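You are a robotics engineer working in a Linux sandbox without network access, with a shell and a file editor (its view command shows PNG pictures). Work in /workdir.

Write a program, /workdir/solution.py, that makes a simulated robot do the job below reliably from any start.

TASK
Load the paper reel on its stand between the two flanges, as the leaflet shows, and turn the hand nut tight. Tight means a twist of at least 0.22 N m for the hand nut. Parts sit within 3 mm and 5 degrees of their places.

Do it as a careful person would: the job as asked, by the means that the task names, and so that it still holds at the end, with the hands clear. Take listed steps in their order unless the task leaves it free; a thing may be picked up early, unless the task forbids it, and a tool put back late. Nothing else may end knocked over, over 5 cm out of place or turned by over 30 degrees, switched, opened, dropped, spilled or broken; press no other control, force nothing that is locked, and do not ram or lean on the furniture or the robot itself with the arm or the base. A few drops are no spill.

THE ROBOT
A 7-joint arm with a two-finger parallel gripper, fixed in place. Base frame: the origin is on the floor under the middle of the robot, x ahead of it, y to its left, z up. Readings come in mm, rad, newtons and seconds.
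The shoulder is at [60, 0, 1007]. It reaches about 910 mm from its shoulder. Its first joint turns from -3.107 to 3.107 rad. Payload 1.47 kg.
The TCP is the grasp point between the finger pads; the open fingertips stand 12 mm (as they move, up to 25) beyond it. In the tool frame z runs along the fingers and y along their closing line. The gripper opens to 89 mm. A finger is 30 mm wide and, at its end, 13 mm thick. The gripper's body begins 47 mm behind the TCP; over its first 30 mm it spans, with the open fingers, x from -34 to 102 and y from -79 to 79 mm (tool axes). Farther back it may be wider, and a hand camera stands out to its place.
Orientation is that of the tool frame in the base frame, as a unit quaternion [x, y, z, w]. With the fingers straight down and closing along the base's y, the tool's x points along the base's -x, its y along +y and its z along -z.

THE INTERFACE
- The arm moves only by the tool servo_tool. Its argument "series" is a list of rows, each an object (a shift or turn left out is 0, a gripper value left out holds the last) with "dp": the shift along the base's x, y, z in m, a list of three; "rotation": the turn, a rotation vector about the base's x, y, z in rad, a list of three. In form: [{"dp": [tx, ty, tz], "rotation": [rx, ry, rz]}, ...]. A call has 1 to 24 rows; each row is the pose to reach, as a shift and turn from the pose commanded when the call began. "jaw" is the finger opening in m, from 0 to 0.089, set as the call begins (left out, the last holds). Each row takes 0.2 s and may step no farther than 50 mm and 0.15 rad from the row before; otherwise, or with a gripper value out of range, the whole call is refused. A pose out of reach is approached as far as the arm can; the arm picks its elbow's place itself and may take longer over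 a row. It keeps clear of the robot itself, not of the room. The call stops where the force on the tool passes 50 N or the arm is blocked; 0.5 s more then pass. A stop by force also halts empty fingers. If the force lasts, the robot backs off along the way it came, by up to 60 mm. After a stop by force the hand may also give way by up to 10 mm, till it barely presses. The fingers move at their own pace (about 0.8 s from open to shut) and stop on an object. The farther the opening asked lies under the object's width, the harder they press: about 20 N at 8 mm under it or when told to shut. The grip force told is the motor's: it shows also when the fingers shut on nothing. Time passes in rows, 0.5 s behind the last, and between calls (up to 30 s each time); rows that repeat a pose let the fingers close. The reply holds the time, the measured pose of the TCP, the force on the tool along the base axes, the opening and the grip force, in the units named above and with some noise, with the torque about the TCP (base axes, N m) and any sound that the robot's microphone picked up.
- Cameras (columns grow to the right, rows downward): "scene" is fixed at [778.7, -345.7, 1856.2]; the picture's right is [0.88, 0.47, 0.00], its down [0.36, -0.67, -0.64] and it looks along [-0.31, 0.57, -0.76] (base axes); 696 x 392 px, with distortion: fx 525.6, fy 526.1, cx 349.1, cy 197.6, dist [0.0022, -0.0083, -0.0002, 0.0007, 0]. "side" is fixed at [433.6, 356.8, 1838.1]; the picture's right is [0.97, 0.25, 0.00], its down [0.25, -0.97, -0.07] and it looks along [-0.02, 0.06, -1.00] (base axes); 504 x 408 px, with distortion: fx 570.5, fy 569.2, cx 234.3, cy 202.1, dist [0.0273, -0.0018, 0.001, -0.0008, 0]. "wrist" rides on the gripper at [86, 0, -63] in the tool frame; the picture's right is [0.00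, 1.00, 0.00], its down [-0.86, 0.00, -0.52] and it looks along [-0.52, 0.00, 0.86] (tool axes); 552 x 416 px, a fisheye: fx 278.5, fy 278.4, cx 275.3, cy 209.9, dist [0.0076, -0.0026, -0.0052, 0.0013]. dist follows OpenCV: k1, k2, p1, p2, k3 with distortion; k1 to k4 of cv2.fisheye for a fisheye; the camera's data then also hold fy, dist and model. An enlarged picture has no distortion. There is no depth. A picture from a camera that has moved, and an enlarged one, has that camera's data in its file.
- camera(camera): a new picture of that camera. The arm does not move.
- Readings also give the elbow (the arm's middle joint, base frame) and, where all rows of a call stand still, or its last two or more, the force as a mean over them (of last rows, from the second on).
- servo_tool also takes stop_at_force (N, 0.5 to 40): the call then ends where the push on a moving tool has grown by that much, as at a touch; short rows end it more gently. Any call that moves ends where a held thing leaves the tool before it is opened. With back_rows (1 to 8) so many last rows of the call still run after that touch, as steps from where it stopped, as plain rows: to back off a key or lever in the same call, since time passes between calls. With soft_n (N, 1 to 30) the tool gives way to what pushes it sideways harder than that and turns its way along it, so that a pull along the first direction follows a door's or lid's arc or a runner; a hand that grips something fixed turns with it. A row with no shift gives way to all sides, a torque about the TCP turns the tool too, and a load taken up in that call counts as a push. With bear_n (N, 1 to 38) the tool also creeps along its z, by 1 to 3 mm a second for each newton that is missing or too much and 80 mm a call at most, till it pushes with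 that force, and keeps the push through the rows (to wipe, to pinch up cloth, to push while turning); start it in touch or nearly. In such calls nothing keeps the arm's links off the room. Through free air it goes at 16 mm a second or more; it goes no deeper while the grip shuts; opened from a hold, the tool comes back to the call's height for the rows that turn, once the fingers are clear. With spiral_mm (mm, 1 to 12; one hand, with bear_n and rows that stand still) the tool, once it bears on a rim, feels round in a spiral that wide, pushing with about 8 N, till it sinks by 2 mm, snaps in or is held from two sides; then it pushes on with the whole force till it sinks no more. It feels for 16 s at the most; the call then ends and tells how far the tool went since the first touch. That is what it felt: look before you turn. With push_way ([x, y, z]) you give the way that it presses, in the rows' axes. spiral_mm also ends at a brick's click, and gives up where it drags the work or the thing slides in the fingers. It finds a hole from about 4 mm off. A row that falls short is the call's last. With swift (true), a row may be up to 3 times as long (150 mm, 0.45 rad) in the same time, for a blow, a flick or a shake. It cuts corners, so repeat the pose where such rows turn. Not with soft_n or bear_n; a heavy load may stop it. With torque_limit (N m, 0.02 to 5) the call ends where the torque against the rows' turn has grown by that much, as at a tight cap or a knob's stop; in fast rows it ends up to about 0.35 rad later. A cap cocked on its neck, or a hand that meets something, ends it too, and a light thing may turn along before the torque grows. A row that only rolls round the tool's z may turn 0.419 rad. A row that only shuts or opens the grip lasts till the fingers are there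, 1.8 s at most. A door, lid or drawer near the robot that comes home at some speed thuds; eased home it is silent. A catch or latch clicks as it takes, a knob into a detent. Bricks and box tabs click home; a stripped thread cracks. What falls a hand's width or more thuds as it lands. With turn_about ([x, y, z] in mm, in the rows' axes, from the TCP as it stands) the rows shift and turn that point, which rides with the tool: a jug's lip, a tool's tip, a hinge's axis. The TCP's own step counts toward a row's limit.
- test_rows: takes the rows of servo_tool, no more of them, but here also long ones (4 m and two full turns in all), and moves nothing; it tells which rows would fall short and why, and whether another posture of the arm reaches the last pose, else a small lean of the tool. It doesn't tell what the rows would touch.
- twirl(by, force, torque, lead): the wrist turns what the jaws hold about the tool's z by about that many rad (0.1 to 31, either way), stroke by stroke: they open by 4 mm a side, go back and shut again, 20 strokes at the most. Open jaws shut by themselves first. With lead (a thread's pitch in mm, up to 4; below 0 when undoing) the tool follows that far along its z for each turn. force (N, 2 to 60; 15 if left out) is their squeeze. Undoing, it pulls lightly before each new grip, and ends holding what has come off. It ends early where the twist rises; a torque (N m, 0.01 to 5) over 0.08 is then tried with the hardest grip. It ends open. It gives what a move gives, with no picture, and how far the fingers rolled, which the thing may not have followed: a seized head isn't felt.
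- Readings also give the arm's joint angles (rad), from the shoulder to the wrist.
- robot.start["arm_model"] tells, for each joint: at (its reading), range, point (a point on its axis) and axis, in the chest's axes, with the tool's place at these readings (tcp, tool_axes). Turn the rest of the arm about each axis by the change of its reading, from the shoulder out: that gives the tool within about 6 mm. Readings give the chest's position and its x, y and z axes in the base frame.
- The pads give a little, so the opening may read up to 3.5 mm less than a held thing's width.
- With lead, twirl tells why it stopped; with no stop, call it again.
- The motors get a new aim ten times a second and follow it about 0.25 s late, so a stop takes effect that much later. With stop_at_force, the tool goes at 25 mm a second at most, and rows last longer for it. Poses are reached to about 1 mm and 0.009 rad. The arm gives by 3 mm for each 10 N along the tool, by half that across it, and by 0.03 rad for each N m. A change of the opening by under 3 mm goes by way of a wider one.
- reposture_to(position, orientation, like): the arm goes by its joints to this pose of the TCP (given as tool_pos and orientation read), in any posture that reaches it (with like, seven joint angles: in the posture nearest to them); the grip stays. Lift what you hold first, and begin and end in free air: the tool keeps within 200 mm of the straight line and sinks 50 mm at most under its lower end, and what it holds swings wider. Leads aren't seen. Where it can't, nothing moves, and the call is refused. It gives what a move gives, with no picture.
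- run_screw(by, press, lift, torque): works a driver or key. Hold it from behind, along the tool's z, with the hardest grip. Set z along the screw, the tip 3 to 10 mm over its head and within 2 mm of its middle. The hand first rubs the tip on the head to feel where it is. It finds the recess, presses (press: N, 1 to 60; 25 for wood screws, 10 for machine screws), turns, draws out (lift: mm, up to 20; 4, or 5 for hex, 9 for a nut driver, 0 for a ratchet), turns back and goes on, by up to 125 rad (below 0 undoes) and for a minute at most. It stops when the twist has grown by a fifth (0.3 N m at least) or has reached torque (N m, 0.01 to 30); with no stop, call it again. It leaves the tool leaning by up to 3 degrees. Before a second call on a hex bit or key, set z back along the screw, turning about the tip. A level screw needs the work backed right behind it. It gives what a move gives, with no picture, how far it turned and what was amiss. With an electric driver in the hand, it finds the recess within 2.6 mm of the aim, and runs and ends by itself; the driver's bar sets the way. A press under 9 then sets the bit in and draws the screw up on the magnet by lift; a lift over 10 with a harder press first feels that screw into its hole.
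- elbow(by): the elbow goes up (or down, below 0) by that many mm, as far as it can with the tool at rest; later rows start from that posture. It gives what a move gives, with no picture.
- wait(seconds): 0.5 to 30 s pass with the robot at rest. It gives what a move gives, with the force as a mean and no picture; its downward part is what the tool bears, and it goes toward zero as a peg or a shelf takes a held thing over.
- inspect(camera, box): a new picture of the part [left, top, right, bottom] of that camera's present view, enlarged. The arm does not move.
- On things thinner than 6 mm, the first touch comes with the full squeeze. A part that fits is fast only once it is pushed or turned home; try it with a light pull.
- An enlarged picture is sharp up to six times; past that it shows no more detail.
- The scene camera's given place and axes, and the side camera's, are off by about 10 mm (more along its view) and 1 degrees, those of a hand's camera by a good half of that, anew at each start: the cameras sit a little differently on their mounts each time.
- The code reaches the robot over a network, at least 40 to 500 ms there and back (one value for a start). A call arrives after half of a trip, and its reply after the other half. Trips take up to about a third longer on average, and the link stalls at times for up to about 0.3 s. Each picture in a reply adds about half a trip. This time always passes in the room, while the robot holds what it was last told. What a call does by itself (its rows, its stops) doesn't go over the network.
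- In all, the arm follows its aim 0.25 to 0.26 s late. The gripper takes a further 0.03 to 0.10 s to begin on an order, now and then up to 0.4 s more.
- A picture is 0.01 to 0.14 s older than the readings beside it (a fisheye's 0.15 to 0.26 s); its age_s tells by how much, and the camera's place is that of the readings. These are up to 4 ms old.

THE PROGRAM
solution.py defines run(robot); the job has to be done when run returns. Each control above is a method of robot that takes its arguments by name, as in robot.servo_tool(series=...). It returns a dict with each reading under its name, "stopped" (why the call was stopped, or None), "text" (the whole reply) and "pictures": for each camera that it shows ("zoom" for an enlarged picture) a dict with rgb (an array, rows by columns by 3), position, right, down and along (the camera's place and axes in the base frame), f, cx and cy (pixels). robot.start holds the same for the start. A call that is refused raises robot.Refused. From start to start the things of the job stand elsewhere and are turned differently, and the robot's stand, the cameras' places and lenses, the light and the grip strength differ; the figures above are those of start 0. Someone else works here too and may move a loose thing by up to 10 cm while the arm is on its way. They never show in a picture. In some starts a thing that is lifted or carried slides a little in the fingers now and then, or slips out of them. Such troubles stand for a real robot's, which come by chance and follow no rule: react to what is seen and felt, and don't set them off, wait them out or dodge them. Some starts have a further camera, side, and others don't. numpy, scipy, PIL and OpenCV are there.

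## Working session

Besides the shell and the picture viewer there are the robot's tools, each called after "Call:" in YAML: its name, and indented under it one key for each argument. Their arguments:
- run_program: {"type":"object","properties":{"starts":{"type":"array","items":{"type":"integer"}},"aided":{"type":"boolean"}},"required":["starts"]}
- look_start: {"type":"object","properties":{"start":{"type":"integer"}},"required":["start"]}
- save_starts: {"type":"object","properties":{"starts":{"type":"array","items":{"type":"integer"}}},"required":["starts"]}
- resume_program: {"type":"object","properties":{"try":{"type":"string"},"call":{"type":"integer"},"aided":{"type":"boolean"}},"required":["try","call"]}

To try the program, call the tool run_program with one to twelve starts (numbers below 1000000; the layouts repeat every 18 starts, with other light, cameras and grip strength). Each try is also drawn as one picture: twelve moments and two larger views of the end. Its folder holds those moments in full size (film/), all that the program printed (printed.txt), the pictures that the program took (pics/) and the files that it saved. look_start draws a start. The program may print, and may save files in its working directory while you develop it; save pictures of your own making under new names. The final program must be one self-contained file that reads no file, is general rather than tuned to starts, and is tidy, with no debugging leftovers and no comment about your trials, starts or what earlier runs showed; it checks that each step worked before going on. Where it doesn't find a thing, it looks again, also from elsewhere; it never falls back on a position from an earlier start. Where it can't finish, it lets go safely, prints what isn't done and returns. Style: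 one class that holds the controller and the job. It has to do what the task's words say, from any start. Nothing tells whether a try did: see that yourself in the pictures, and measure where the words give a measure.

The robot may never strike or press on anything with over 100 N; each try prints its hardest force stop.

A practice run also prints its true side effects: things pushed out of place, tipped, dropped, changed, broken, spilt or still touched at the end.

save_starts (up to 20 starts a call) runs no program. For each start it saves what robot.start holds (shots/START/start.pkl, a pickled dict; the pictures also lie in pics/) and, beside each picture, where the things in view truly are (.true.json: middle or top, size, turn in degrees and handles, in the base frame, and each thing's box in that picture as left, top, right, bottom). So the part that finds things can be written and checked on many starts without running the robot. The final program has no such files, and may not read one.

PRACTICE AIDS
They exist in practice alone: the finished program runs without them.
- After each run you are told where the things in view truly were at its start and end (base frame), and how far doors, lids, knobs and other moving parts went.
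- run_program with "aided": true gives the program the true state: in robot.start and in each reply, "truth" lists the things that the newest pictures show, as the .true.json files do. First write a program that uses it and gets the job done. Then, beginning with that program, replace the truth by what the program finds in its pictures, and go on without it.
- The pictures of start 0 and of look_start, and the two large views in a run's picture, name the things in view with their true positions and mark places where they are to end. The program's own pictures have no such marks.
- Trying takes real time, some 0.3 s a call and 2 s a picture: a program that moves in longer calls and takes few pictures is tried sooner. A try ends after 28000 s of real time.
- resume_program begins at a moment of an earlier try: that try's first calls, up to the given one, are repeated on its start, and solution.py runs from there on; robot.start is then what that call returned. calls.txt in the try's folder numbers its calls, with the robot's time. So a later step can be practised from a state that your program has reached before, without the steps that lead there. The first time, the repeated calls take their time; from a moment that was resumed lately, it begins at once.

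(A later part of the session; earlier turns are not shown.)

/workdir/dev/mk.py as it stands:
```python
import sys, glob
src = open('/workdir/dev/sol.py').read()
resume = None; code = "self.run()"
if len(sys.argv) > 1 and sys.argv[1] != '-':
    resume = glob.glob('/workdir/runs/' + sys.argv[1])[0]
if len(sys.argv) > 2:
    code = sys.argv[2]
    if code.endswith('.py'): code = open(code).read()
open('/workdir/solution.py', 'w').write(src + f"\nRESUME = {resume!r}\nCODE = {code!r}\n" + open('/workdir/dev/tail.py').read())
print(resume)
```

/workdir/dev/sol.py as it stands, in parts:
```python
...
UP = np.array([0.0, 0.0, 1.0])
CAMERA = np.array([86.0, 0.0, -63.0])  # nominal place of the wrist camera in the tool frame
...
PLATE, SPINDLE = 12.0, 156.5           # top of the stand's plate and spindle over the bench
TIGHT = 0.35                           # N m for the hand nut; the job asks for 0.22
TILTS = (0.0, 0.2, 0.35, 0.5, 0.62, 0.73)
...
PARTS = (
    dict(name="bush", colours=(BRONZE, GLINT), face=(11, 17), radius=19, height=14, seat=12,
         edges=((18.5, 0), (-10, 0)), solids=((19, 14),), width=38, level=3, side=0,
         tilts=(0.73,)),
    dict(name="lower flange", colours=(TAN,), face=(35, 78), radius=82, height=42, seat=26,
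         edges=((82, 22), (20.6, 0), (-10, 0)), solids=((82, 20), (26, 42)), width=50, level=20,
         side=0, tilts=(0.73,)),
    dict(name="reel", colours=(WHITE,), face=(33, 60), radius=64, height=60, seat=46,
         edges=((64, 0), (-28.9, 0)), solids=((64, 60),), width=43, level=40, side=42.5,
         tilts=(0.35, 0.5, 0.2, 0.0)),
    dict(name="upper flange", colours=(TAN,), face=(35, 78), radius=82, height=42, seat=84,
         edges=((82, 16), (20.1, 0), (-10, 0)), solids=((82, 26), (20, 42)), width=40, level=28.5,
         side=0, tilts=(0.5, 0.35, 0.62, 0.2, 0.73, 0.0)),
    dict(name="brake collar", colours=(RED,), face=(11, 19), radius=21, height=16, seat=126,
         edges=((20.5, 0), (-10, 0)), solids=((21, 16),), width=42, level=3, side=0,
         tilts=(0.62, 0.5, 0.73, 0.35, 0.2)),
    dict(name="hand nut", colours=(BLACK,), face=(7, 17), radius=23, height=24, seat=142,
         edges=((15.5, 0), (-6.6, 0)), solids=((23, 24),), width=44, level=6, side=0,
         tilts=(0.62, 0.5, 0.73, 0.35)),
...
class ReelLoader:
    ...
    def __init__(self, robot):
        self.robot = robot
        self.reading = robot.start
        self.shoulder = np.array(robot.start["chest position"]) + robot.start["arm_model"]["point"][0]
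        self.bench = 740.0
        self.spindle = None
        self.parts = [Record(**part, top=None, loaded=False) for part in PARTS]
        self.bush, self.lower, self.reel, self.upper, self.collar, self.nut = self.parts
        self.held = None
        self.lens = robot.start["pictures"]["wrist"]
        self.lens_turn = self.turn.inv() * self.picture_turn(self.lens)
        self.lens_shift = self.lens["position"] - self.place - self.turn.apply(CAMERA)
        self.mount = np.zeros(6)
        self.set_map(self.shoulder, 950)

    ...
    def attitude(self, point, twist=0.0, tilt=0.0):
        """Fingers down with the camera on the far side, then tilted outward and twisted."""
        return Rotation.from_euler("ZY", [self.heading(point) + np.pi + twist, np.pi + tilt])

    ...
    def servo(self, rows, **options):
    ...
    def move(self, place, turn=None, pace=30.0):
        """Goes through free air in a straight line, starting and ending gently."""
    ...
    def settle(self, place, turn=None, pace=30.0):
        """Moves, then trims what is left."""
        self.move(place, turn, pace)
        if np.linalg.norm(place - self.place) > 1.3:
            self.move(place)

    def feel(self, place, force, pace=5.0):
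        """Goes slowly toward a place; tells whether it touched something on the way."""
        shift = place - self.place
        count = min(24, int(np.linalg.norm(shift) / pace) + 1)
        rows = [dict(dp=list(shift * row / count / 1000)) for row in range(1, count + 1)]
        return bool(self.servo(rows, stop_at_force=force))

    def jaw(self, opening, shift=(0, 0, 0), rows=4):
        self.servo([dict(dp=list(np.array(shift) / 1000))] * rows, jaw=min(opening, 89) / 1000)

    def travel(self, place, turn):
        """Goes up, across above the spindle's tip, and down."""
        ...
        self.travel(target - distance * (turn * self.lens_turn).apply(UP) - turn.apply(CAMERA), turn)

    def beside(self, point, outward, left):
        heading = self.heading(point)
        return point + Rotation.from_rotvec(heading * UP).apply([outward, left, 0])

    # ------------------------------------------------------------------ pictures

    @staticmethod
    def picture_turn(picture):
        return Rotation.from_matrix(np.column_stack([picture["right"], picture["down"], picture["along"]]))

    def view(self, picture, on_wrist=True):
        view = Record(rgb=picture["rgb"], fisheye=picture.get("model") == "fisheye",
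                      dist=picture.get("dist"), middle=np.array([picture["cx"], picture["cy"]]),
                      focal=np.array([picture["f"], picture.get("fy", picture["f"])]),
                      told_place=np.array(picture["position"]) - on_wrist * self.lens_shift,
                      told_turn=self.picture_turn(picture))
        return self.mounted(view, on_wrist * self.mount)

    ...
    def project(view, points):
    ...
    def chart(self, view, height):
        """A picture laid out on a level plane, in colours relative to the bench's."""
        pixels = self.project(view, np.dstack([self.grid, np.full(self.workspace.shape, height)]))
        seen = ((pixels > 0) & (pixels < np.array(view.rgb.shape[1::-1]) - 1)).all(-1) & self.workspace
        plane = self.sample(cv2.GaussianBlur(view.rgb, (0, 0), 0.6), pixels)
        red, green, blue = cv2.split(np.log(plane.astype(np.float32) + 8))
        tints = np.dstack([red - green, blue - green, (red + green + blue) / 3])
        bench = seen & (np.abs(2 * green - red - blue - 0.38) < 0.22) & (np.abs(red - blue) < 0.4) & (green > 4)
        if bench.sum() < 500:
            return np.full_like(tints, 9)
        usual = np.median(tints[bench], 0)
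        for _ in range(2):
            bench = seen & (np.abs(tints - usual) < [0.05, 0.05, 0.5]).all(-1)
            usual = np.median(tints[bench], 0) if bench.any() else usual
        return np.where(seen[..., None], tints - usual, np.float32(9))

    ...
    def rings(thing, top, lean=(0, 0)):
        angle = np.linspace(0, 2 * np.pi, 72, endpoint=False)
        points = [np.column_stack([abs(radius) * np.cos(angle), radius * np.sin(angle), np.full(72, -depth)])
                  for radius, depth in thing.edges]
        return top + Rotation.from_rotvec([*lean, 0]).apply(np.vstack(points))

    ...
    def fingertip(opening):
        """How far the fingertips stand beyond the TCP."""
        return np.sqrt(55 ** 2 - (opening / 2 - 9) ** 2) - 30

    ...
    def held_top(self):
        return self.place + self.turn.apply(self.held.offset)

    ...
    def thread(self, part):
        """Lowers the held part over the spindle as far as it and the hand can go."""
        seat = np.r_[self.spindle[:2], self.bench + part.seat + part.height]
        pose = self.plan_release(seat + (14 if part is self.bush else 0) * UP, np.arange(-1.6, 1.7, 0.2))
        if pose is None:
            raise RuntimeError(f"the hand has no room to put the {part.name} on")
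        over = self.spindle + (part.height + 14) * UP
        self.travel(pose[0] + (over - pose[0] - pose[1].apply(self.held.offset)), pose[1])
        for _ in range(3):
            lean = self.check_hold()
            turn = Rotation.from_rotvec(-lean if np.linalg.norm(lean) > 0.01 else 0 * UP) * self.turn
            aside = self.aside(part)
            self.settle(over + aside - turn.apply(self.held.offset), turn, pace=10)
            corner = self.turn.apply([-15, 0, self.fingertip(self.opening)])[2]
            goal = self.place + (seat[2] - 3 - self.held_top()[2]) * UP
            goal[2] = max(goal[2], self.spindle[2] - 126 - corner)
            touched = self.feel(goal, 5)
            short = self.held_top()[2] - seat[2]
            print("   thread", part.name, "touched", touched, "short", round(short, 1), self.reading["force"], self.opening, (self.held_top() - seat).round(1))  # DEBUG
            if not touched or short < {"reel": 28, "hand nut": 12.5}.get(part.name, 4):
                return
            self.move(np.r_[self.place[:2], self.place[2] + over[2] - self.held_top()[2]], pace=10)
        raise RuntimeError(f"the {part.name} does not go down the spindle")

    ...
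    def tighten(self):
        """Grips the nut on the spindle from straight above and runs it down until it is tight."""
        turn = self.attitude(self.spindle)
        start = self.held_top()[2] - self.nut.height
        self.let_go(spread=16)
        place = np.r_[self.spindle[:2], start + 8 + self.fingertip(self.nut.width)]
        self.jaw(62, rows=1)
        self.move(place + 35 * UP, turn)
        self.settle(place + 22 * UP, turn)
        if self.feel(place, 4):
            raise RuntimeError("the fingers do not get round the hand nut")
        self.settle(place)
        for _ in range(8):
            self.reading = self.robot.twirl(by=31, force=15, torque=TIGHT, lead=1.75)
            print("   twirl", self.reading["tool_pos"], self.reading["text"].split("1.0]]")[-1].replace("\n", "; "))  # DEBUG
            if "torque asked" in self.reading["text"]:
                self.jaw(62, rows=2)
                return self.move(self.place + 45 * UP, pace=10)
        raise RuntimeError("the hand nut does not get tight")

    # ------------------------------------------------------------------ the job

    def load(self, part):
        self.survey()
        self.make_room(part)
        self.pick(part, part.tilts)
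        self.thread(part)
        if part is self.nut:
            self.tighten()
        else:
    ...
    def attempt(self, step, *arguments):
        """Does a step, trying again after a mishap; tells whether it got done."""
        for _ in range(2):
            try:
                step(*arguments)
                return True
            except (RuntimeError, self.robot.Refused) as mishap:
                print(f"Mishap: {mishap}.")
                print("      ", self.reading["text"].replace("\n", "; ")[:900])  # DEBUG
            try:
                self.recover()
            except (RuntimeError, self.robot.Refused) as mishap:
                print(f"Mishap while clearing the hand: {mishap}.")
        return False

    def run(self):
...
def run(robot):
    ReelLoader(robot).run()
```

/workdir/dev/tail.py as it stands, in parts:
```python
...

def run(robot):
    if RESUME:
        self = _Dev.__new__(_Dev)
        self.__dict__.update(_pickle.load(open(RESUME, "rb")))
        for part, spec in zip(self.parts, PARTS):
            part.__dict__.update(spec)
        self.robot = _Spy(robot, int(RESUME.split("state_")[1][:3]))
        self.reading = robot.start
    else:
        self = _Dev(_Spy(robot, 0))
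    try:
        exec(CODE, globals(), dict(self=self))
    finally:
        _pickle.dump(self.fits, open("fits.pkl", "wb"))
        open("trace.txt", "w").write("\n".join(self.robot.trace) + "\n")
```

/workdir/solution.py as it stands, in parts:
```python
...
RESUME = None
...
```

```bash
cd /workdir; cat > dev/ed.py <<'EOF'
P='/workdir/dev/sol.py'
s=open(P).read()
def rep(a,b):
    global s
    assert s.count(a)==1,(s.count(a),a)
    s=s.replace(a,b)
def between(a,b,new):
    global s
    assert s.count(a)==1,(s.count(a),a)
    i=s.index(a); j=s.index(b,i+len(a))
    s=s[:i]+new+s[j:]
def save():
    compile(s,'sol','exec'); open(P,'w').write(s)
EOF
python3 - <<'EOF'
import sys; sys.path.insert(0,'dev')
from ed import *
rep('''        self.lens_shift = self.lens["position"] - self.place - self.turn.apply(CAMERA)
        self.mount = np.zeros(6)
''','''        self.mount = np.r_[self.lens_turn.inv().apply(CAMERA), 0, 0, 0]
''')
between('    def view(self, picture, on_wrist=True):','    @staticmethod\n    def project','''    def view(self, picture, tcp=None):
        """A picture with its geometry; the wrist camera's place follows from the TCP's."""
        view = Record(rgb=picture["rgb"], fisheye=picture.get("model") == "fisheye",
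                      dist=picture.get("dist"), middle=np.array([picture["cx"], picture["cy"]]),
                      focal=np.array([picture["f"], picture.get("fy", picture["f"])]),
                      base=np.array(picture["position"] if tcp is None else tcp),
                      told_turn=self.picture_turn(picture))
        return self.mounted(view, np.zeros(6) if tcp is None else self.mount)

    @staticmethod
    def mounted(view, mount):
        """Corrects a view for how the camera really sits on its mount."""
        view.place = view.base + view.told_turn.apply(mount[:3])
        view.axes = (view.told_turn * Rotation.from_rotvec(mount[3:])).as_matrix()
        return view

    def look(self, camera="wrist"):
        reply = self.robot.camera(camera=camera)
        return self.view(reply["pictures"][camera], reply["tool_pos"] if camera == "wrist" else None)

    def zoom(self, point, radius):
        """An enlarged wrist picture of what lies within a radius of a point."""
        whole = self.view(self.lens, self.place)
        whole.told_turn = self.turn * self.lens_turn
        pixels = self.project(self.mounted(whole, self.mount), self.rings(Record(edges=((radius, 0),)), point))
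        size = np.array(whole.rgb.shape[1::-1])
        first = np.clip(pixels.min(0), 0, size - 40)
        box = np.r_[first, np.clip(pixels.max(0), first + 40, size)]
        reply = self.robot.inspect(camera="wrist", box=[int(edge) for edge in box])
        return self.view(reply["pictures"]["zoom"], reply["tool_pos"])

''')
rep('''    def jaw(self, opening''','''    def lower_to(self, height, force=6):
        """Goes down until something stops it. The hand gives way at each touch, which frees what binds."""
        for _ in range(15):
            before = self.place[2]
            touched = self.feel(np.r_[self.place[:2], height], force)
            if not touched or before - self.place[2] < 1.5 or self.place[2] - height < 4:
                break

    def jaw(self, opening''')
between('''            corner = self.turn.apply([-15, 0, self.fingertip(self.opening)])[2]
''','''            self.move(np.r_[self.place[:2], self.place[2] + over[2]''','''            corner = self.turn.apply([-15, 0, self.fingertip(self.opening)])[2]
            height = max(self.place[2] + seat[2] + part.gap - 3 - self.held_top()[2], self.spindle[2] - 126 - corner)
            self.lower_to(height)
            print("   thread", part.name, round(self.place[2] - height, 1), self.reading["force"], self.opening, (self.held_top() - seat).round(1))  # DEBUG
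            if self.place[2] - height < (18 if part is self.reel else 6.5):
                return
''')
rep('''seat=12,
''','''seat=12, gap=0,
''')
rep('''seat=26,
''','''seat=26, gap=0,
''')
rep('''seat=46,
''','''seat=46, gap=16,
''')
rep('''seat=84,
''','''seat=84, gap=0,
''')
rep('''seat=126,
''','''seat=126, gap=0,
''')
rep('''seat=142,
''','''seat=142, gap=9.5,
''')
between('''        for _ in range(8):
            self.reading = self.robot.twirl''','''        raise RuntimeError("the hand nut does not get tight")''','''        for _ in range(8):
            self.reading = self.robot.twirl(by=31, force=15, torque=SNUG, lead=1.75)
            print("   twirl", self.reading["tool_pos"], self.reading["text"].split("1.0]]")[-1].replace("\\n", "; "))  # DEBUG
            if self.reading["stopped"] and self.pull_tight():
                return self.move(self.place + 45 * UP, pace=10)
''')
rep('''    # ------------------------------------------------------------------ the job
''','''    def pull_tight(self):
        """Turns the nut on in small steps until the twist, which is noisy, stays high; opens again."""
        self.jaw(60, rows=2)
        self.move(self.place, Rotation.from_rotvec((self.reading["joint angles"][6] + 0.6) * UP) * self.turn)
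        self.jaw(0, rows=6)
        twists = [0, 0]
        while self.opening > 30 and len(twists) < 26 and np.median(twists[-3:]) < TIGHT:
            self.servo([dict(rotation=[0, 0, -0.05])] * 2)
            readings = [self.reading] + [self.robot.wait(seconds=0.5) for _ in range(2)]
            twists.append(np.median([reading["ft_torque"][2] for reading in readings]))
        print("   twists", np.round(twists[2:], 2).tolist(), self.opening, self.reading["joint angles"][6])  # DEBUG
        self.jaw(60)
        return np.median(twists[-3:]) >= TIGHT

    # ------------------------------------------------------------------ the job
''')
rep('''TIGHT = 0.35                           # N m for the hand nut; the job asks for 0.22''','''SNUG, TIGHT = 0.3, 0.4                 # N m for the hand nut; the job asks for 0.22''')
save()
EOF
cat > /tmp/x.py <<'EOF'
self.run()
if self.nut.loaded:
    turn = self.attitude(self.spindle, 1.0)
    place = np.r_[self.spindle[:2], self.bench + 142 + 8 + self.fingertip(44)]
    self.jaw(62); self.travel(place + 40 * UP, turn); self.settle(place, turn)
    self.jaw(0, rows=6)
    out=[]
    for i in range(45):
        self.servo([dict(rotation=[0,0,-0.05])]*2)
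        rs=[self.reading]+[self.robot.wait(seconds=0.5) for _ in range(2)]
        out.append((i,[r["ft_torque"][2] for r in rs],self.opening,self.reading.get("heard") or ""))
        if self.reading.get("heard") or self.reading["stopped"]: break
    print(" ".join(str(o).replace(" ","") for o in out))
    self.jaw(70); self.move(self.place+50*UP)
EOF
python3 dev/mk.py - /tmp/x.py
```

```text
None
```

Call:
run_program:
  starts: [3]

```text
start 3: the program crashed; ended at 11 s after 6 calls; force stops 0; side effects: none; picture: runs/019_start3/film.png
truly, at the start (base frame, mm): bronze bush middle [724.0, 281.0, 747.0], turned -81.0 degrees; hardboard flange middle [192.0, 439.0, 761.0], turned -44.0 degrees; paper reel middle [330.0, 643.0, 770.0], turned -26.0 degrees; hardboard flange middle [489.0, 193.0, 761.0], turned -80.0 degrees; brake collar middle [497.0, 489.0, 748.0], turned 48.0 degrees; hand nut middle [657.0, 392.0, 752.0], turned -35.0 degrees
truly, at the end (base frame, mm): bronze bush middle [724.0, 281.0, 747.0], turned -81.0 degrees; hardboard flange middle [192.0, 439.0, 761.0], turned -44.0 degrees; paper reel middle [330.0, 643.0, 770.0], turned -26.0 degrees; hardboard flange middle [489.0, 193.0, 761.0], turned -80.0 degrees; brake collar middle [497.0, 489.0, 748.0], turned 48.0 degrees; hand nut middle [657.0, 392.0, 752.0], turned -35.0 degrees
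Traceback (most recent call last):
  File "solution.py", line 959, in run
    exec(CODE, globals(), dict(self=self))
    ~~~~^^^^^^^^^^^^^^^^^^^^^^^^^^^^^^^^^^
  File "<string>", line 1, in <module>
  File "solution.py", line 882, in run
    if self.spindle is not None or self.attempt(self.explore):
                                   ~~~~~~~~~~~~^^^^^^^^^^^^^^
  File "solution.py", line 870, in attempt
    step(*arguments)
    ~~~~^^^^^^^^^^^^
  File "solution.py", line 493, in explore
    plate = self.find_stand()
  File "solution.py", line 380, in find_stand
    for close in self.overhead(middle):
                 ~~~~~~~~~~~~~^^^^^^^^
  File "solution.py", line 362, in overhead
    yield self.look()
          ~~~~~~~~~^^
  File "solution.py", line 198, in look
    return self.view(reply["pictures"][camera], reply["tool_pos"] if camera == "wrist" else None)
                                                ~~~~~^^^^^^^^^^^^
KeyError: 'tool_pos'
```

```bash
cd /workdir; python3 - <<'EOF'
import sys; sys.path.insert(0,'dev')
from ed import *
rep('''        reply = self.robot.camera(camera=camera)
        return self.view(reply["pictures"][camera], reply["tool_pos"] if camera == "wrist" else None)
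''','''        picture = self.robot.camera(camera=camera)["pictures"][camera]
        return self.view(picture, self.place if camera == "wrist" else None)
''')
rep('reply["pictures"]["zoom"], reply["tool_pos"])','reply["pictures"]["zoom"], self.place)')
save()
EOF
python3 dev/mk.py - /tmp/x.py
```

```text
None
```

Call:
run_program:
  starts: [3]

```text
start 3: the program ran to its end; ended at 718 s after 411 calls; force stops 0; side effects: none; picture: runs/020_start3/film.png
truly, at the start (base frame, mm): bronze bush middle [724.0, 281.0, 747.0], turned -81.0 degrees; hardboard flange middle [192.0, 439.0, 761.0], turned -44.0 degrees; paper reel middle [330.0, 643.0, 770.0], turned -26.0 degrees; hardboard flange middle [489.0, 193.0, 761.0], turned -80.0 degrees; brake collar middle [497.0, 489.0, 748.0], turned 48.0 degrees; hand nut middle [657.0, 392.0, 752.0], turned -35.0 degrees
truly, at the end (base frame, mm): bronze bush middle [386.0, 386.0, 759.0], turned -60.0 degrees; hardboard flange middle [385.0, 386.0, 787.0], turned -61.0 degrees; paper reel middle [385.0, 386.0, 816.0], turned -43.0 degrees; hardboard flange middle [385.0, 386.0, 845.0], turned -57.0 degrees; brake collar middle [385.0, 386.0, 874.0], turned -7.0 degrees; hand nut middle [385.0, 386.0, 894.0], turned -54.0 degrees; leaflet middle [631.0, 637.0, 873.0], turned -44.0 degrees
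.5] tilt 0.62 twist 0.4 side 0
   measure hand nut [ 0.71  0.07 -0.  ] [ 0. -0.] 0.53
   measure hand nut [-0.28 -0.05  0.  ] [-0.  0.] 0.56
   grip 44.6 24.8 [-0.6 -0.   0.3] [0.4, 0.1, 0.6]
   lifted 44.6 [-0.7, 0.8, 0.3]
  [222] thread_hand nut t=338.9 q=[0.276, 0.775, 0.346, 1.695, 0.384, 0.161, -0.885]
   measure hand nut [-0.43  0.15 -1.74] [-0.  0.] 0.77
   thread hand nut 2.1 [-0.5, -0.5, 0.6] 44.6 [-0.1  0.1  8.6]
  [228] tighten_ t=349.5 q=[0.33, -0.101, 0.531, 2.452, 1.007, 0.333, -1.292]
   released [0.1, 0.1, 0.5]
   twirl [385.5, 384.5, 916.2] ; fingers rolled: 18.326; strokes: 7
   twirl [385.2, 385.5, 912.0] ; fingers rolled: 15.708; strokes: 6
   twirl [385.5, 385.4, 911.0] ; fingers rolled: 4.067; strokes: 4; stopped: the twist at the wrist rose to the torque asked for
   twists [-0.02, -0.29, -0.14, -0.17, 0.49, 0.3, 0.62] 40.8 -0.274
  [264] is_seated_hand nut t=553.4 q=[0.435, 0.147, 0.464, 1.911, -0.077, 1.112, -0.276]
   measure hand nut [ 0.56 -0.51 -2.75] [ 0. -0.] 0.83
   measure hand nut [-0.67  0.78 -2.82] [0. 0.] 0.83
   seat hand nut [-0.04  0.12 -0.8 ]
The reel is loaded and the hand nut is tight.
(0,[0.4,0.32,0.16],44.6,'') (1,[0.34,0.27,0.29],44.6,'') (2,[0.38,0.33,0.09],44.6,'') (3,[0.26,0.19,0.05],44.6,'') (4,[0.27,0.0,-0.07],44.3,'') (5,[0.21,0.24,-0.04],44.3,'') (6,[0.33,0.11,0.11],44.0,'') (7,[0.18,-0.01,0.03],43.5,'') (8,[0.04,-0.13,-0.15],43.4,'') (9,[-0.09,-0.2,0.04],42.9,'') (10,[0.04,-0.23,-0.33],41.9,'') (11,[0.02,0.02,-0.05],41.1,'') (12,[0.36,0.08,0.24],40.6,'') (13,[0.53,0.11,0.46],41.3,'') (14,[0.48,0.52,0.47],41.8,'') (15,[0.7,0.68,0.55],42.5,'') (16,[0.47,0.61,0.49],43.1,'') (17,[0.66,0.48,0.55],43.0,'') (18,[0.61,0.15,0.15],43.7,'') (19,[0.33,0.46,0.38],44.1,'') (20,[0.35,0.41,0.35],44.4,'') (21,[0.55,0.49,0.06],44.4,'')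 (22,[0.28,0.48,0.31],44.8,'') (23,[0.49,0.09,-0.13],44.8,'') (24,[0.42,0.16,-0.25],44.8,'') (25,[0.26,-0.26,-0.29],44.8,'') (26,[0.22,-0.19,0.18],44.5,'') (27,[0.06,-0.03,0.16],44.5,'') (28,[0.22,0.24,-0.08],44.0,'') (29,[0.2,-0.07,-0.4],43.6,'') (30,[0.11,0.0,-0.06],43.1,'') (31,[0.0,-0.45,-0.53],42.7,'') (32,[0.04,-0.46,-0.47],42.0,'') (33,[0.05,-0.25,-0.46],41.1,'') (34,[0.46,0.18,0.32],40.7,'') (35,[0.51,0.24,0.21],41.3,'') (36,[0.69,0.59,0.41],42.1,'') (37,[0.62,0.45,0.52],42.5,'') (38,[0.55,0.3,0.45],43.1,'') (39,[0.45,0.29,0.11],43.5,'') (40,[0.5,0.2,0.39],44.0,'') (41,[0.34,0.38,0.09],44.0,'') (42,[0.49,0.2,0.03],44.4,'') (43,[0.46,0.14,0.11],44.8,'') (44,[0.51,0.17,0.28],44.8,'')
```

```bash
cd /workdir; python3 - <<'EOF'
import sys; sys.path.insert(0,'dev')
from ed import *
between('    def pull_tight(self):','    # ------------------------------------------------------------------ the job','''    def pull_tight(self):
        """Turns the nut on in small steps until the mean twist is high or the pads ride up on its lobes."""
        lobes = round((self.reading["joint angles"][6] + 0.6) / (np.pi / 3))
        self.jaw(60, rows=2)
        self.move(self.place, Rotation.from_rotvec(lobes * np.pi / 3 * UP) * self.turn)
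        self.jaw(0, rows=6)
        twists, narrowest = [0] * 5, self.opening
        while 30 < self.opening < narrowest + 2.5 and len(twists) < 45 and np.mean(twists[-5:]) < TIGHT:
            self.servo([dict(rotation=[0, 0, -0.04])])
            twists.append(self.reading["ft_torque"][2])
            narrowest = min(narrowest, self.opening)
        print("   twists", np.round(twists[5:], 2).tolist(), narrowest, self.opening, self.reading["joint angles"][6])  # DEBUG
        self.jaw(60)
        return np.mean(twists[-5:]) >= SNUG

''')
rep("for _ in range(2):\n            try:","for _ in range(3):\n            try:")
rep('''                print("      ", self.reading["text"].replace("\\n", "; ")[:900])  # DEBUG
''','''                print("      ", self.place, self.reading["force"], self.opening, self.reading["stopped"])  # DEBUG
''')
save()
s=open('dev/tail.py').read()
s=s.replace('''def run(robot):
    if RESUME:''','''_log = open("log.txt", "w")
_print = print


def print(*a):
    _print(*a, file=_log, flush=True)
    if not str(a[0]).startswith((" ", "pick", "plate", "calib")):
        _print(*a)


def run(robot):
    if RESUME:''')
open('dev/tail.py','w').write(s)
EOF
python3 dev/mk.py
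```

```text
None
```

Call:
run_program:
  starts: [200,202,203,204,205,206,208,209,210,211,212,213]

```text
start 200: the program ran to its end; ended at 550 s after 262 calls; force stops 0; side effects: none; picture: runs/021_start200/film.png
truly, at the start (base frame, mm): bronze bush middle [398.0, 439.0, 747.0], turned 24.0 degrees; hardboard flange middle [122.0, 491.0, 761.0], turned -84.0 degrees; paper reel middle [289.0, 644.0, 770.0], turned -45.0 degrees; hardboard flange middle [358.0, 268.0, 761.0], turned -33.0 degrees; brake collar middle [359.0, 520.0, 748.0], turned 16.0 degrees; hand nut middle [533.0, 419.0, 752.0], turned 33.0 degrees
truly, at the end (base frame, mm): bronze bush middle [279.0, 421.0, 759.0], turned -37.0 degrees; hardboard flange middle [279.0, 421.0, 787.0], turned -100.0 degrees; paper reel middle [279.0, 420.0, 816.0], turned -52.0 degrees; hardboard flange middle [280.0, 421.0, 845.0], turned -34.0 degrees; brake collar middle [279.0, 421.0, 874.0], turned -57.0 degrees; hand nut middle [279.0, 421.0, 894.0], turned 10.0 degrees; leaflet middle [572.0, 626.0, 873.0], turned -45.0 degrees
set down brake collar [394. 535. 756.]
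The reel is loaded and the hand nut is tight.

start 202: the program ran to its end; ended at 515 s after 245 calls; force stops 0; side effects: none; picture: runs/021_start202/film.png
truly, at the start (base frame, mm): bronze bush middle [390.0, 554.0, 747.0], turned -41.0 degrees; hardboard flange middle [111.0, 578.0, 761.0], turned 39.0 degrees; paper reel middle [275.0, 688.0, 770.0], turned -55.0 degrees; hardboard flange middle [360.0, 316.0, 761.0], turned -20.0 degrees; brake collar middle [458.0, 512.0, 748.0], turned 179.0 degrees; hand nut middle [561.0, 348.0, 752.0], turned 119.0 degrees
truly, at the end (base frame, mm): bronze bush middle [279.0, 492.0, 759.0], turned -40.0 degrees; hardboard flange middle [279.0, 492.0, 787.0], turned 30.0 degrees; paper reel middle [279.0, 491.0, 816.0], turned -63.0 degrees; hardboard flange middle [279.0, 492.0, 845.0], turned -20.0 degrees; brake collar middle [279.0, 491.0, 874.0], turned -167.0 degrees; hand nut middle [279.0, 492.0, 894.0], turned 106.0 degrees; leaflet middle [497.0, 780.0, 873.0], turned -41.0 degrees
The reel is loaded and the hand nut is tight.

start 203: the program ran to its end; ended at 661 s after 255 calls; force stops 0; side effects: none; picture: runs/021_start203/film.png
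truly, at the start (base frame, mm): bronze bush middle [385.0, 582.0, 747.0], turned -113.0 degrees; hardboard flange middle [125.0, 580.0, 761.0], turned -43.0 degrees; paper reel middle [302.0, 710.0, 770.0], turned -65.0 degrees; hardboard flange middle [402.0, 325.0, 761.0], turned -50.0 degrees; brake collar middle [482.0, 456.0, 748.0], turned -84.0 degrees; hand nut middle [611.0, 448.0, 752.0], turned -44.0 degrees
truly, at the end (base frame, mm): bronze bush middle [350.0, 491.0, 759.0], turned -120.0 degrees; hardboard flange middle [350.0, 492.0, 787.0], turned -78.0 degrees; paper reel middle [350.0, 491.0, 816.0], turned -87.0 degrees; hardboard flange middle [350.0, 492.0, 845.0], turned -34.0 degrees; brake collar middle [350.0, 492.0, 874.0], turned -118.0 degrees; hand nut middle [350.0, 491.0, 894.0], turned -49.0 degrees; leaflet middle [649.0, 685.0, 873.0], turned -43.0 degrees
set down bush [433. 622. 754.]
The reel is loaded and the hand nut is tight.

start 204: the program ran to its end; ended at 675 s after 322 calls; force stops 0; side effects: none; picture: runs/021_start204/film.png
truly, at the start (base frame, mm): bronze bush middle [608.0, 434.0, 747.0], turned -47.0 degrees; hardboard flange middle [57.0, 595.0, 761.0], turned -46.0 degrees; paper reel middle [227.0, 736.0, 770.0], turned -72.0 degrees; hardboard flange middle [365.0, 394.0, 761.0], turned -60.0 degrees; brake collar middle [324.0, 647.0, 748.0], turned 73.0 degrees; hand nut middle [473.0, 492.0, 752.0], turned 157.0 degrees
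truly, at the end (base frame, mm): bronze bush middle [279.0, 492.0, 759.0], turned -18.0 degrees; hardboard flange middle [279.0, 492.0, 787.0], turned -80.0 degrees; paper reel middle [279.0, 491.0, 816.0], turned -95.0 degrees; hardboard flange middle [279.0, 491.0, 845.0], turned -79.0 degrees; brake collar middle [279.0, 492.0, 874.0], turned 96.0 degrees; hand nut middle [279.0, 492.0, 894.0], turned 123.0 degrees; leaflet middle [593.0, 650.0, 873.0], turned -45.0 degrees
Mishap: the brake collar slipped out of the fingers.
set down brake collar [334. 658. 756.]
Mishap: the reel slipped out of the fingers.
Mishap: the hand nut slipped out of the fingers.
The reel is loaded and the hand nut is tight.

start 205: the program ran to its end; ended at 664 s after 343 calls; force stops 0; side effects: none; picture: runs/021_start205/film.png
truly, at the start (base frame, mm): bronze bush middle [208.0, 412.0, 747.0], turned -56.0 degrees; hardboard flange middle [95.0, 566.0, 761.0], turned -48.0 degrees; paper reel middle [339.0, 611.0, 770.0], turned 145.0 degrees; hardboard flange middle [452.0, 340.0, 761.0], turned -81.0 degrees; brake collar middle [477.0, 557.0, 748.0], turned -176.0 degrees; hand nut middle [642.0, 406.0, 752.0], turned 130.0 degrees
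truly, at the end (base frame, mm): bronze bush middle [315.0, 456.0, 759.0], turned -69.0 degrees; hardboard flange middle [315.0, 456.0, 787.0], turned -76.0 degrees; paper reel middle [315.0, 456.0, 816.0], turned 127.0 degrees; hardboard flange middle [314.0, 456.0, 845.0], turned -69.0 degrees; brake collar middle [314.0, 456.0, 874.0], turned 179.0 degrees; hand nut middle [314.0, 456.0, 894.0], turned 124.0 degrees; leaflet middle [605.0, 696.0, 873.0], turned -43.0 degrees
Mishap: the lower flange slipped out of the fingers.
Mishap: the lower flange slipped out of the fingers.
Mishap: the reel does not sit in the fingers as it should.
set down reel [349. 625. 800.]
Mishap: the reel slipped out of the fingers.
The reel is loaded and the hand nut is tight.

start 206: the program ran to its end; ended at 571 s after 276 calls; force stops 0; side effects: none; picture: runs/021_start206/film.png
truly, at the start (base frame, mm): bronze bush middle [683.0, 255.0, 747.0], turned -96.0 degrees; hardboard flange middle [194.0, 509.0, 761.0], turned 72.0 degrees; paper reel middle [330.0, 664.0, 770.0], turned -39.0 degrees; hardboard flange middle [360.0, 304.0, 761.0], turned -36.0 degrees; brake collar middle [478.0, 385.0, 748.0], turned 66.0 degrees; hand nut middle [530.0, 522.0, 752.0], turned 112.0 degrees
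truly, at the end (base frame, mm): bronze bush middle [350.0, 421.0, 759.0], turned -57.0 degrees; hardboard flange middle [350.0, 421.0, 787.0], turned 49.0 degrees; paper reel middle [350.0, 421.0, 816.0], turned -52.0 degrees; hardboard flange middle [350.0, 421.0, 845.0], turned -38.0 degrees; brake collar middle [350.0, 421.0, 874.0], turned 19.0 degrees; hand nut middle [350.0, 421.0, 894.0], turned 77.0 degrees; leaflet middle [645.0, 639.0, 873.0], turned -48.0 degrees
Mishap: the hand has no room to put the brake collar on.
set down brake collar [508. 379. 756.]
The reel is loaded and the hand nut is tight.

start 208: the program ran to its end; ended at 558 s after 258 calls; force stops 0; side effects: none; picture: runs/021_start208/film.png
truly, at the start (base frame, mm): bronze bush middle [454.0, 520.0, 747.0], turned 69.0 degrees; hardboard flange middle [91.0, 611.0, 761.0], turned 104.0 degrees; paper reel middle [241.0, 757.0, 770.0], turned -43.0 degrees; hardboard flange middle [350.0, 354.0, 761.0], turned -74.0 degrees; brake collar middle [387.0, 569.0, 748.0], turned -154.0 degrees; hand nut middle [583.0, 315.0, 752.0], turned 159.0 degrees
truly, at the end (base frame, mm): bronze bush middle [279.0, 491.0, 759.0], turned 74.0 degrees; hardboard flange middle [279.0, 492.0, 787.0], turned 74.0 degrees; paper reel middle [280.0, 491.0, 816.0], turned -75.0 degrees; hardboard flange middle [279.0, 491.0, 845.0], turned -70.0 degrees; brake collar middle [279.0, 492.0, 874.0], turned 137.0 degrees; hand nut middle [279.0, 492.0, 894.0], turned 154.0 degrees; leaflet middle [514.0, 770.0, 873.0], turned -49.0 degrees
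Mishap: the lower flange is no longer where it was seen.
The reel is loaded and the hand nut is tight.

start 209: the program ran to its end; ended at 585 s after 283 calls; force stops 0; side effects: none; picture: runs/021_start209/film.png
truly, at the start (base frame, mm): bronze bush middle [358.0, 456.0, 747.0], turned -105.0 degrees; hardboard flange middle [74.0, 554.0, 761.0], turned 147.0 degrees; paper reel middle [258.0, 628.0, 770.0], turned 49.0 degrees; hardboard flange middle [422.0, 237.0, 761.0], turned -59.0 degrees; brake collar middle [485.0, 379.0, 748.0], turned 124.0 degrees; hand nut middle [587.0, 382.0, 752.0], turned -96.0 degrees
truly, at the end (base frame, mm): bronze bush middle [279.0, 421.0, 759.0], turned -54.0 degrees; hardboard flange middle [279.0, 421.0, 787.0], turned 131.0 degrees; paper reel middle [279.0, 421.0, 816.0], turned 38.0 degrees; hardboard flange middle [280.0, 421.0, 845.0], turned -58.0 degrees; brake collar middle [279.0, 420.0, 874.0], turned 122.0 degrees; hand nut middle [279.0, 421.0, 894.0], turned -109.0 degrees; leaflet middle [520.0, 676.0, 873.0], turned -48.0 degrees
set down bush [427. 475. 754.]
Mishap: the bush slipped out of the fingers.
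Mishap: the brake collar slipped out of the fingers.
The reel is loaded and the hand nut is tight.

start 210: the program ran to its end; ended at 629 s after 293 calls; force stops 0; side effects: none; picture: runs/021_start210/film.png
truly, at the start (base frame, mm): bronze bush middle [701.0, -77.0, 747.0], turned 175.0 degrees; hardboard flange middle [467.0, 188.0, 761.0], turned 9.0 degrees; paper reel middle [653.0, 172.0, 770.0], turned 99.0 degrees; hardboard flange middle [501.0, -176.0, 761.0], turned -112.0 degrees; brake collar middle [630.0, -18.0, 748.0], turned 62.0 degrees; hand nut middle [719.0, -304.0, 752.0], turned -58.0 degrees; new element middle [435.0, -525.0, 756.0], turned -90.0 degrees; burnt element middle [515.0, -550.0, 742.0], turned -88.0 degrees
truly, at the end (base frame, mm): bronze bush middle [545.0, 0.0, 759.0], turned -179.0 degrees; hardboard flange middle [545.0, 0.0, 787.0], turned -13.0 degrees; paper reel middle [545.0, 0.0, 816.0], turned 82.0 degrees; hardboard flange middle [545.0, 0.0, 845.0], turned -91.0 degrees; brake collar middle [545.0, 0.0, 874.0], turned 6.0 degrees; hand nut middle [545.0, 0.0, 894.0], turned -62.0 degrees
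set down brake collar [703.  -5. 756.]
Mishap: the bush slipped out of the fingers.
Mishap: the bush slipped out of the fingers.
The reel is loaded and the hand nut is tight.

start 211: the program ran to its end; ended at 551 s after 243 calls; force stops 0; side effects: none; picture: runs/021_start211/film.png
truly, at the start (base frame, mm): bronze bush middle [655.0, 337.0, 747.0], turned -137.0 degrees; hardboard flange middle [178.0, 582.0, 761.0], turned 138.0 degrees; paper reel middle [326.0, 718.0, 770.0], turned 21.0 degrees; hardboard flange middle [377.0, 428.0, 761.0], turned -28.0 degrees; brake collar middle [438.0, 579.0, 748.0], turned 155.0 degrees; hand nut middle [598.0, 443.0, 752.0], turned 113.0 degrees
truly, at the end (base frame, mm): bronze bush middle [314.0, 527.0, 759.0], turned -106.0 degrees; hardboard flange middle [315.0, 527.0, 787.0], turned 134.0 degrees; paper reel middle [314.0, 527.0, 816.0], turned 15.0 degrees; hardboard flange middle [315.0, 527.0, 845.0], turned -46.0 degrees; brake collar middle [314.0, 527.0, 874.0], turned 105.0 degrees; hand nut middle [314.0, 527.0, 894.0], turned 85.0 degrees; leaflet middle [560.0, 788.0, 873.0], turned -46.0 degrees
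The reel is loaded and the hand nut is tight.

start 212: the program ran to its end; ended at 667 s after 332 calls; force stops 0; side effects: none; picture: runs/021_start212/film.png
truly, at the start (base frame, mm): bronze bush middle [314.0, 304.0, 747.0], turned 29.0 degrees; hardboard flange middle [268.0, 469.0, 761.0], turned 138.0 degrees; paper reel middle [382.0, 600.0, 770.0], turned 39.0 degrees; hardboard flange middle [481.0, 242.0, 761.0], turned -56.0 degrees; brake collar middle [605.0, 358.0, 748.0], turned 104.0 degrees; hand nut middle [623.0, 458.0, 752.0], turned 138.0 degrees
truly, at the end (base frame, mm): bronze bush middle [420.0, 421.0, 759.0], turned 37.0 degrees; hardboard flange middle [421.0, 421.0, 787.0], turned 118.0 degrees; paper reel middle [420.0, 420.0, 816.0], turned 24.0 degrees; hardboard flange middle [421.0, 421.0, 845.0], turned -36.0 degrees; brake collar middle [420.0, 421.0, 874.0], turned 120.0 degrees; hand nut middle [421.0, 421.0, 894.0], turned 117.0 degrees
Mishap: the bush is no longer where it was seen.
Mishap: the lower flange slipped out of the fingers.
Mishap: the lower flange slipped out of the fingers.
The reel is loaded and the hand nut is tight.

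start 213: the program ran to its end; ended at 532 s after 250 calls; force stops 0; side effects: none; picture: runs/021_start213/film.png
truly, at the start (base frame, mm): bronze bush middle [635.0, 424.0, 747.0], turned 36.0 degrees; hardboard flange middle [168.0, 430.0, 761.0], turned 48.0 degrees; paper reel middle [242.0, 660.0, 770.0], turned 106.0 degrees; hardboard flange middle [391.0, 308.0, 761.0], turned -44.0 degrees; brake collar middle [594.0, 287.0, 748.0], turned -1.0 degrees; hand nut middle [519.0, 361.0, 752.0], turned 115.0 degrees; new element middle [573.0, -28.0, 756.0], turned -45.0 degrees
truly, at the end (base frame, mm): bronze bush middle [279.0, 421.0, 759.0], turned -19.0 degrees; hardboard flange middle [279.0, 421.0, 787.0], turned 30.0 degrees; paper reel middle [279.0, 421.0, 816.0], turned 93.0 degrees; hardboard flange middle [279.0, 421.0, 845.0], turned -25.0 degrees; brake collar middle [279.0, 421.0, 874.0], turned 32.0 degrees; hand nut middle [279.0, 421.0, 894.0], turned 105.0 degrees; leaflet middle [491.0, 700.0, 873.0], turned -44.0 degrees
The reel is loaded and the hand nut is tight.
```

```bash
cd /workdir; for d in runs/021_*; do echo "== $d"; grep -E "calib|twists|heard|Mishap|seat " $d/log.txt | grep -v is_seated | cut -c1-230 | grep -vE "^   seat" ; grep -E "left the tool" -B1 $d/trace.txt | cut -c1-150; done
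```

```text
== runs/021_start200
calib 6 [ -5.19 -39.38 -92.15] [-0.15  0.53  0.27] [121.9 490.6 759.9] [357.7 267.8 765.9] 0.12 0.22
   twists [0.63, 0.67, 0.62, 0.6] 40.6 40.6 -0.065
== runs/021_start202
calib 6 [   1.29  -41.82 -102.41] [ 0.47 -0.92 -0.1 ] [110.6 577.9 759.9] [359.9 316.  766. ] 0.19 0.48
   twists [0.53, 0.88, 0.84] 40.9 40.9 -0.525
== runs/021_start203
calib 6 [ -6.27 -44.46 -98.18] [-0.25  0.14 -0.06] [124.8 580.  759.6] [401.5 325.  765.6] 0.07 0.17
   twists [0.33, 0.47, 0.5, 0.54, 0.6] 40.8 40.8 -0.059
== runs/021_start204
calib 6 [  6.11 -44.29 -93.13] [-0.3  -0.68 -0.08] [ 56.9 595.1 760. ] [365.4 394.3 766.2] 0.15 0.29
Mishap: the brake collar slipped out of the fingers.
Mishap: the reel slipped out of the fingers.
Mishap: the hand nut slipped out of the fingers.
   twists [0.35, 0.39, 0.39, 0.3, 0.28, 0.31, 0.35, 0.37, 0.23, 0.19, -0.08, 0.07, 0.09, 0.1, 0.42, 0.47, 0.58, 0.67] 40.9 40.9 -0.014
56 servo_tool t=74.1 p=[325.3, 645.6, 776.9] F=[0.2, -0.1, -0.8] w=41.0 g=27.5 q=[1.391, 0.871, -0.335, 1.442, 0.742, 0.682, -1.126]   
57 servo_tool t=76.7 p=[324.6, 647.3, 801.5] F=[0.6, 0.7, -0.2] w=0.0 g=20.6 q=[1.419, 0.84, -0.38, 1.436, 0.742, 0.731, -1.108]  stopped in row 5: th
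--
161 servo_tool t=261.3 p=[185.3, 725.2, 811.0] F=[-0.4, 0.1, -4.5] w=43.6 g=27.5 q=[1.285, 0.89, 0.129, 1.29, 0.066, 0.646, -0.445]   
162 servo_tool t=263.7 p=[186.8, 726.2, 837.5] F=[-0.4, 0.4, 0.6] w=0.0 g=22.8 q=[1.286, 0.85, 0.124, 1.286, 0.056, 0.682, -0.435]  stopped in row 5: 
--
260 servo_tool t=428.3 p=[473.4, 488.0, 780.2] F=[-1.0, -0.1, -0.5] w=42.5 g=26.7 q=[1.037, 0.653, -0.236, 1.834, 1.346, 0.475, -1.766]   
261 servo_tool t=430.5 p=[472.8, 486.9, 804.4] F=[-0.5, -0.1, 0.3] w=0.0 g=22.8 q=[1.051, 0.595, -0.255, 1.861, 1.286, 0.487, -1.707]  stopped in row 
== runs/021_start205
calib 6 [  -0.    -35.21 -100.44] [ 0.16 -0.1  -0.52] [ 94.8 566.1 759.9] [452.  339.8 765.8] 0.08 0.17
      heard thud call 102
Mishap: the lower flange slipped out of the fingers.
Mishap: the lower flange slipped out of the fingers.
Mishap: the reel does not sit in the fingers as it should.
Mishap: the reel slipped out of the fingers.
   twists [0.63, 0.64, 0.49, 0.57] 40.6 41.2 -0.946
101 servo_tool t=136.4 p=[98.5, 561.4, 960.7] F=[-0.2, -0.4, -1.5] w=49.2 g=24.8 q=[1.367, 0.094, -0.01, 2.126, 0.99, 0.691, -1.646]   
102 servo_tool t=138.9 p=[253.1, 483.0, 960.1] F=[0.3, -0.5, 0.1] w=0.0 g=20.5 q=[1.192, -0.066, -0.112, 2.327, 1.023, 0.56, -1.569] thud stopped in r
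--
133 servo_tool t=180.8 p=[203.6, 521.5, 792.4] F=[0.7, 0.7, -2.3] w=49.4 g=24.4 q=[-0.733, -0.731, 2.056, 2.346, -0.639, -0.112, 1.599]   
134 servo_tool t=183.2 p=[202.7, 521.0, 818.0] F=[-0.2, -0.3, -0.3] w=0.0 g=20.4 q=[-0.691, -0.641, 2.012, 2.36, -0.654, -0.047, 1.557]  stopped in ro
--
215 servo_tool t=308.8 p=[411.7, 642.7, 811.4] F=[0.1, -0.2, -4.8] w=43.9 g=24.5 q=[0.812, 0.894, 0.356, 1.34, -0.412, 0.621, 0.155]   
216 servo_tool t=310.8 p=[411.2, 643.7, 838.5] F=[0.2, -0.5, -0.3] w=0.0 g=20.1 q=[0.798, 0.857, 0.38, 1.332, -0.387, 0.668, 0.138]  stopped in row 5:
== runs/021_start206
calib 6 [  6.62 -37.74 -98.06] [0.31 0.11 0.25] [193.7 509.1 760. ] [360.1 303.9 766. ] 0.08 0.16
Mishap: the hand has no room to put the brake collar on.
   twists [0.58, 0.65, 0.69, 0.76] 41.0 41.4 -0.271
== runs/021_start208
calib 6 [   7.77  -40.39 -102.61] [-0.23 -0.09  0.13] [ 91.4 610.8 759.8] [349.7 353.7 765.7] 0.16 0.48
Mishap: the lower flange is no longer where it was seen.
   twists [0.45, 0.55, 0.68, 0.58] 40.6 40.6 -0.333
== runs/021_start209
calib 6 [ -5.22 -36.57 -99.88] [ 0.38 -0.56  0.44] [ 73.7 554.4 760.2] [421.5 237.7 766.2] 0.25 0.73
Mishap: the bush slipped out of the fingers.
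Mishap: the brake collar slipped out of the fingers.
   twists [0.32, 0.29, 0.32, 0.51, 0.54, 0.42] 40.7 40.7 -0.101
62 servo_tool t=78.2 p=[358.4, 457.5, 798.2] F=[0.3, 0.1, -2.0] w=37.2 g=27.3 q=[1.218, 0.489, -0.243, 1.916, 0.159, 0.757, 0.089]   
63 servo_tool t=80.4 p=[358.9, 456.3, 929.7] F=[0.0, 0.3, 0.7] w=0.1 g=21.2 q=[1.216, 0.284, -0.25, 1.801, 0.075, 1.056, 0.141]  stopped in row 8: the
--
207 servo_tool t=312.7 p=[485.4, 373.8, 801.8] F=[0.2, 0.0, -0.2] w=40.0 g=27.8 q=[1.199, 0.524, -0.641, 2.068, 1.436, 0.754, -2.018]   
208 servo_tool t=315.3 p=[485.4, 373.9, 946.9] F=[0.1, -0.8, 1.1] w=0.0 g=22.4 q=[1.34, 0.201, -0.796, 2.059, 0.976, 0.794, -1.606]  stopped in row 9:
== runs/021_start210
calib 6 [  1.31 -39.54 -91.  ] [ 0.92 -0.59 -0.82] [466.4 188.3 760.4] [ 500.6 -175.4  766.3] 0.35 0.93
Mishap: the bush slipped out of the fingers.
      heard thud call 92
Mishap: the bush slipped out of the fingers.
   twists [0.63, 0.61, 0.63, 0.56] 43.9 44.8 0.159
74 servo_tool t=109.2 p=[697.5, -82.1, 802.6] F=[0.0, 0.4, -0.9] w=37.9 g=28.2 q=[-0.895, 0.826, 0.738, 1.784, 0.405, 0.476, -1.63]   
75 servo_tool t=111.7 p=[698.1, -82.7, 942.6] F=[-0.5, -0.5, -0.1] w=0.0 g=20.2 q=[-0.951, 0.567, 0.791, 1.731, 0.428, 0.726, -1.473]  stopped in row 
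--
91 servo_tool t=138.4 p=[768.5, -147.0, 802.6] F=[0.1, 0.5, -1.9] w=37.6 g=27.3 q=[-0.871, 0.998, 0.744, 1.621, -0.145, 0.19, -0.833]   
92 servo_tool t=141.1 p=[768.8, -147.7, 946.1] F=[-0.2, 0.1, -0.2] w=0.0 g=23.0 q=[-0.942, 0.75, 0.846, 1.593, -0.072, 0.438, -0.756] thud stopped in 
== runs/021_start211
calib 6 [   3.19  -40.97 -100.59] [-0.03 -0.1   0.07] [177.8 581.8 759.8] [377.7 428.1 766.1] 0.14 0.37
   twists [0.61, 0.76, 0.44, 0.88] 40.7 40.7 -0.197
== runs/021_start212
calib 6 [ -3.97 -39.84 -98.05] [-0.58  0.14 -0.94] [267.7 468.5 760. ] [481.  242.  765.9] 0.17 0.42
Mishap: the bush is no longer where it was seen.
Mishap: the lower flange slipped out of the fingers.
Mishap: the lower flange slipped out of the fingers.
   twists [0.62, 0.59, 0.85] 41.0 41.0 -0.019
116 servo_tool t=169.1 p=[263.4, 465.8, 791.6] F=[-0.9, -0.4, -3.6] w=49.2 g=27.5 q=[-0.782, -0.716, 2.059, 2.529, -0.176, -0.272, 1.127]   
117 servo_tool t=171.4 p=[263.4, 465.1, 817.1] F=[0.0, 0.6, -0.3] w=0.0 g=22.6 q=[-0.703, -0.644, 1.97, 2.546, -0.187, -0.211, 1.087]  stopped in row 
--
154 servo_tool t=226.0 p=[249.4, 456.3, 817.3] F=[0.4, -0.3, -2.4] w=49.1 g=27.3 q=[-0.634, -0.634, 1.927, 2.594, -0.209, -0.229, 1.108]   
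155 servo_tool t=228.4 p=[248.7, 456.6, 959.8] F=[0.2, 0.5, 0.1] w=0.0 g=22.8 q=[0.106, -0.449, 1.145, 2.541, -0.178, 0.206, 0.869]  stopped in row 9:
== runs/021_start213
calib 6 [  2.71 -36.22 -98.39] [-0.51  0.    0.3 ] [168.3 430.3 760.2] [390.8 308.4 766.3] 0.23 0.52
   twists [0.89, 0.84, 0.83] 41.3 42.3 -0.579
```

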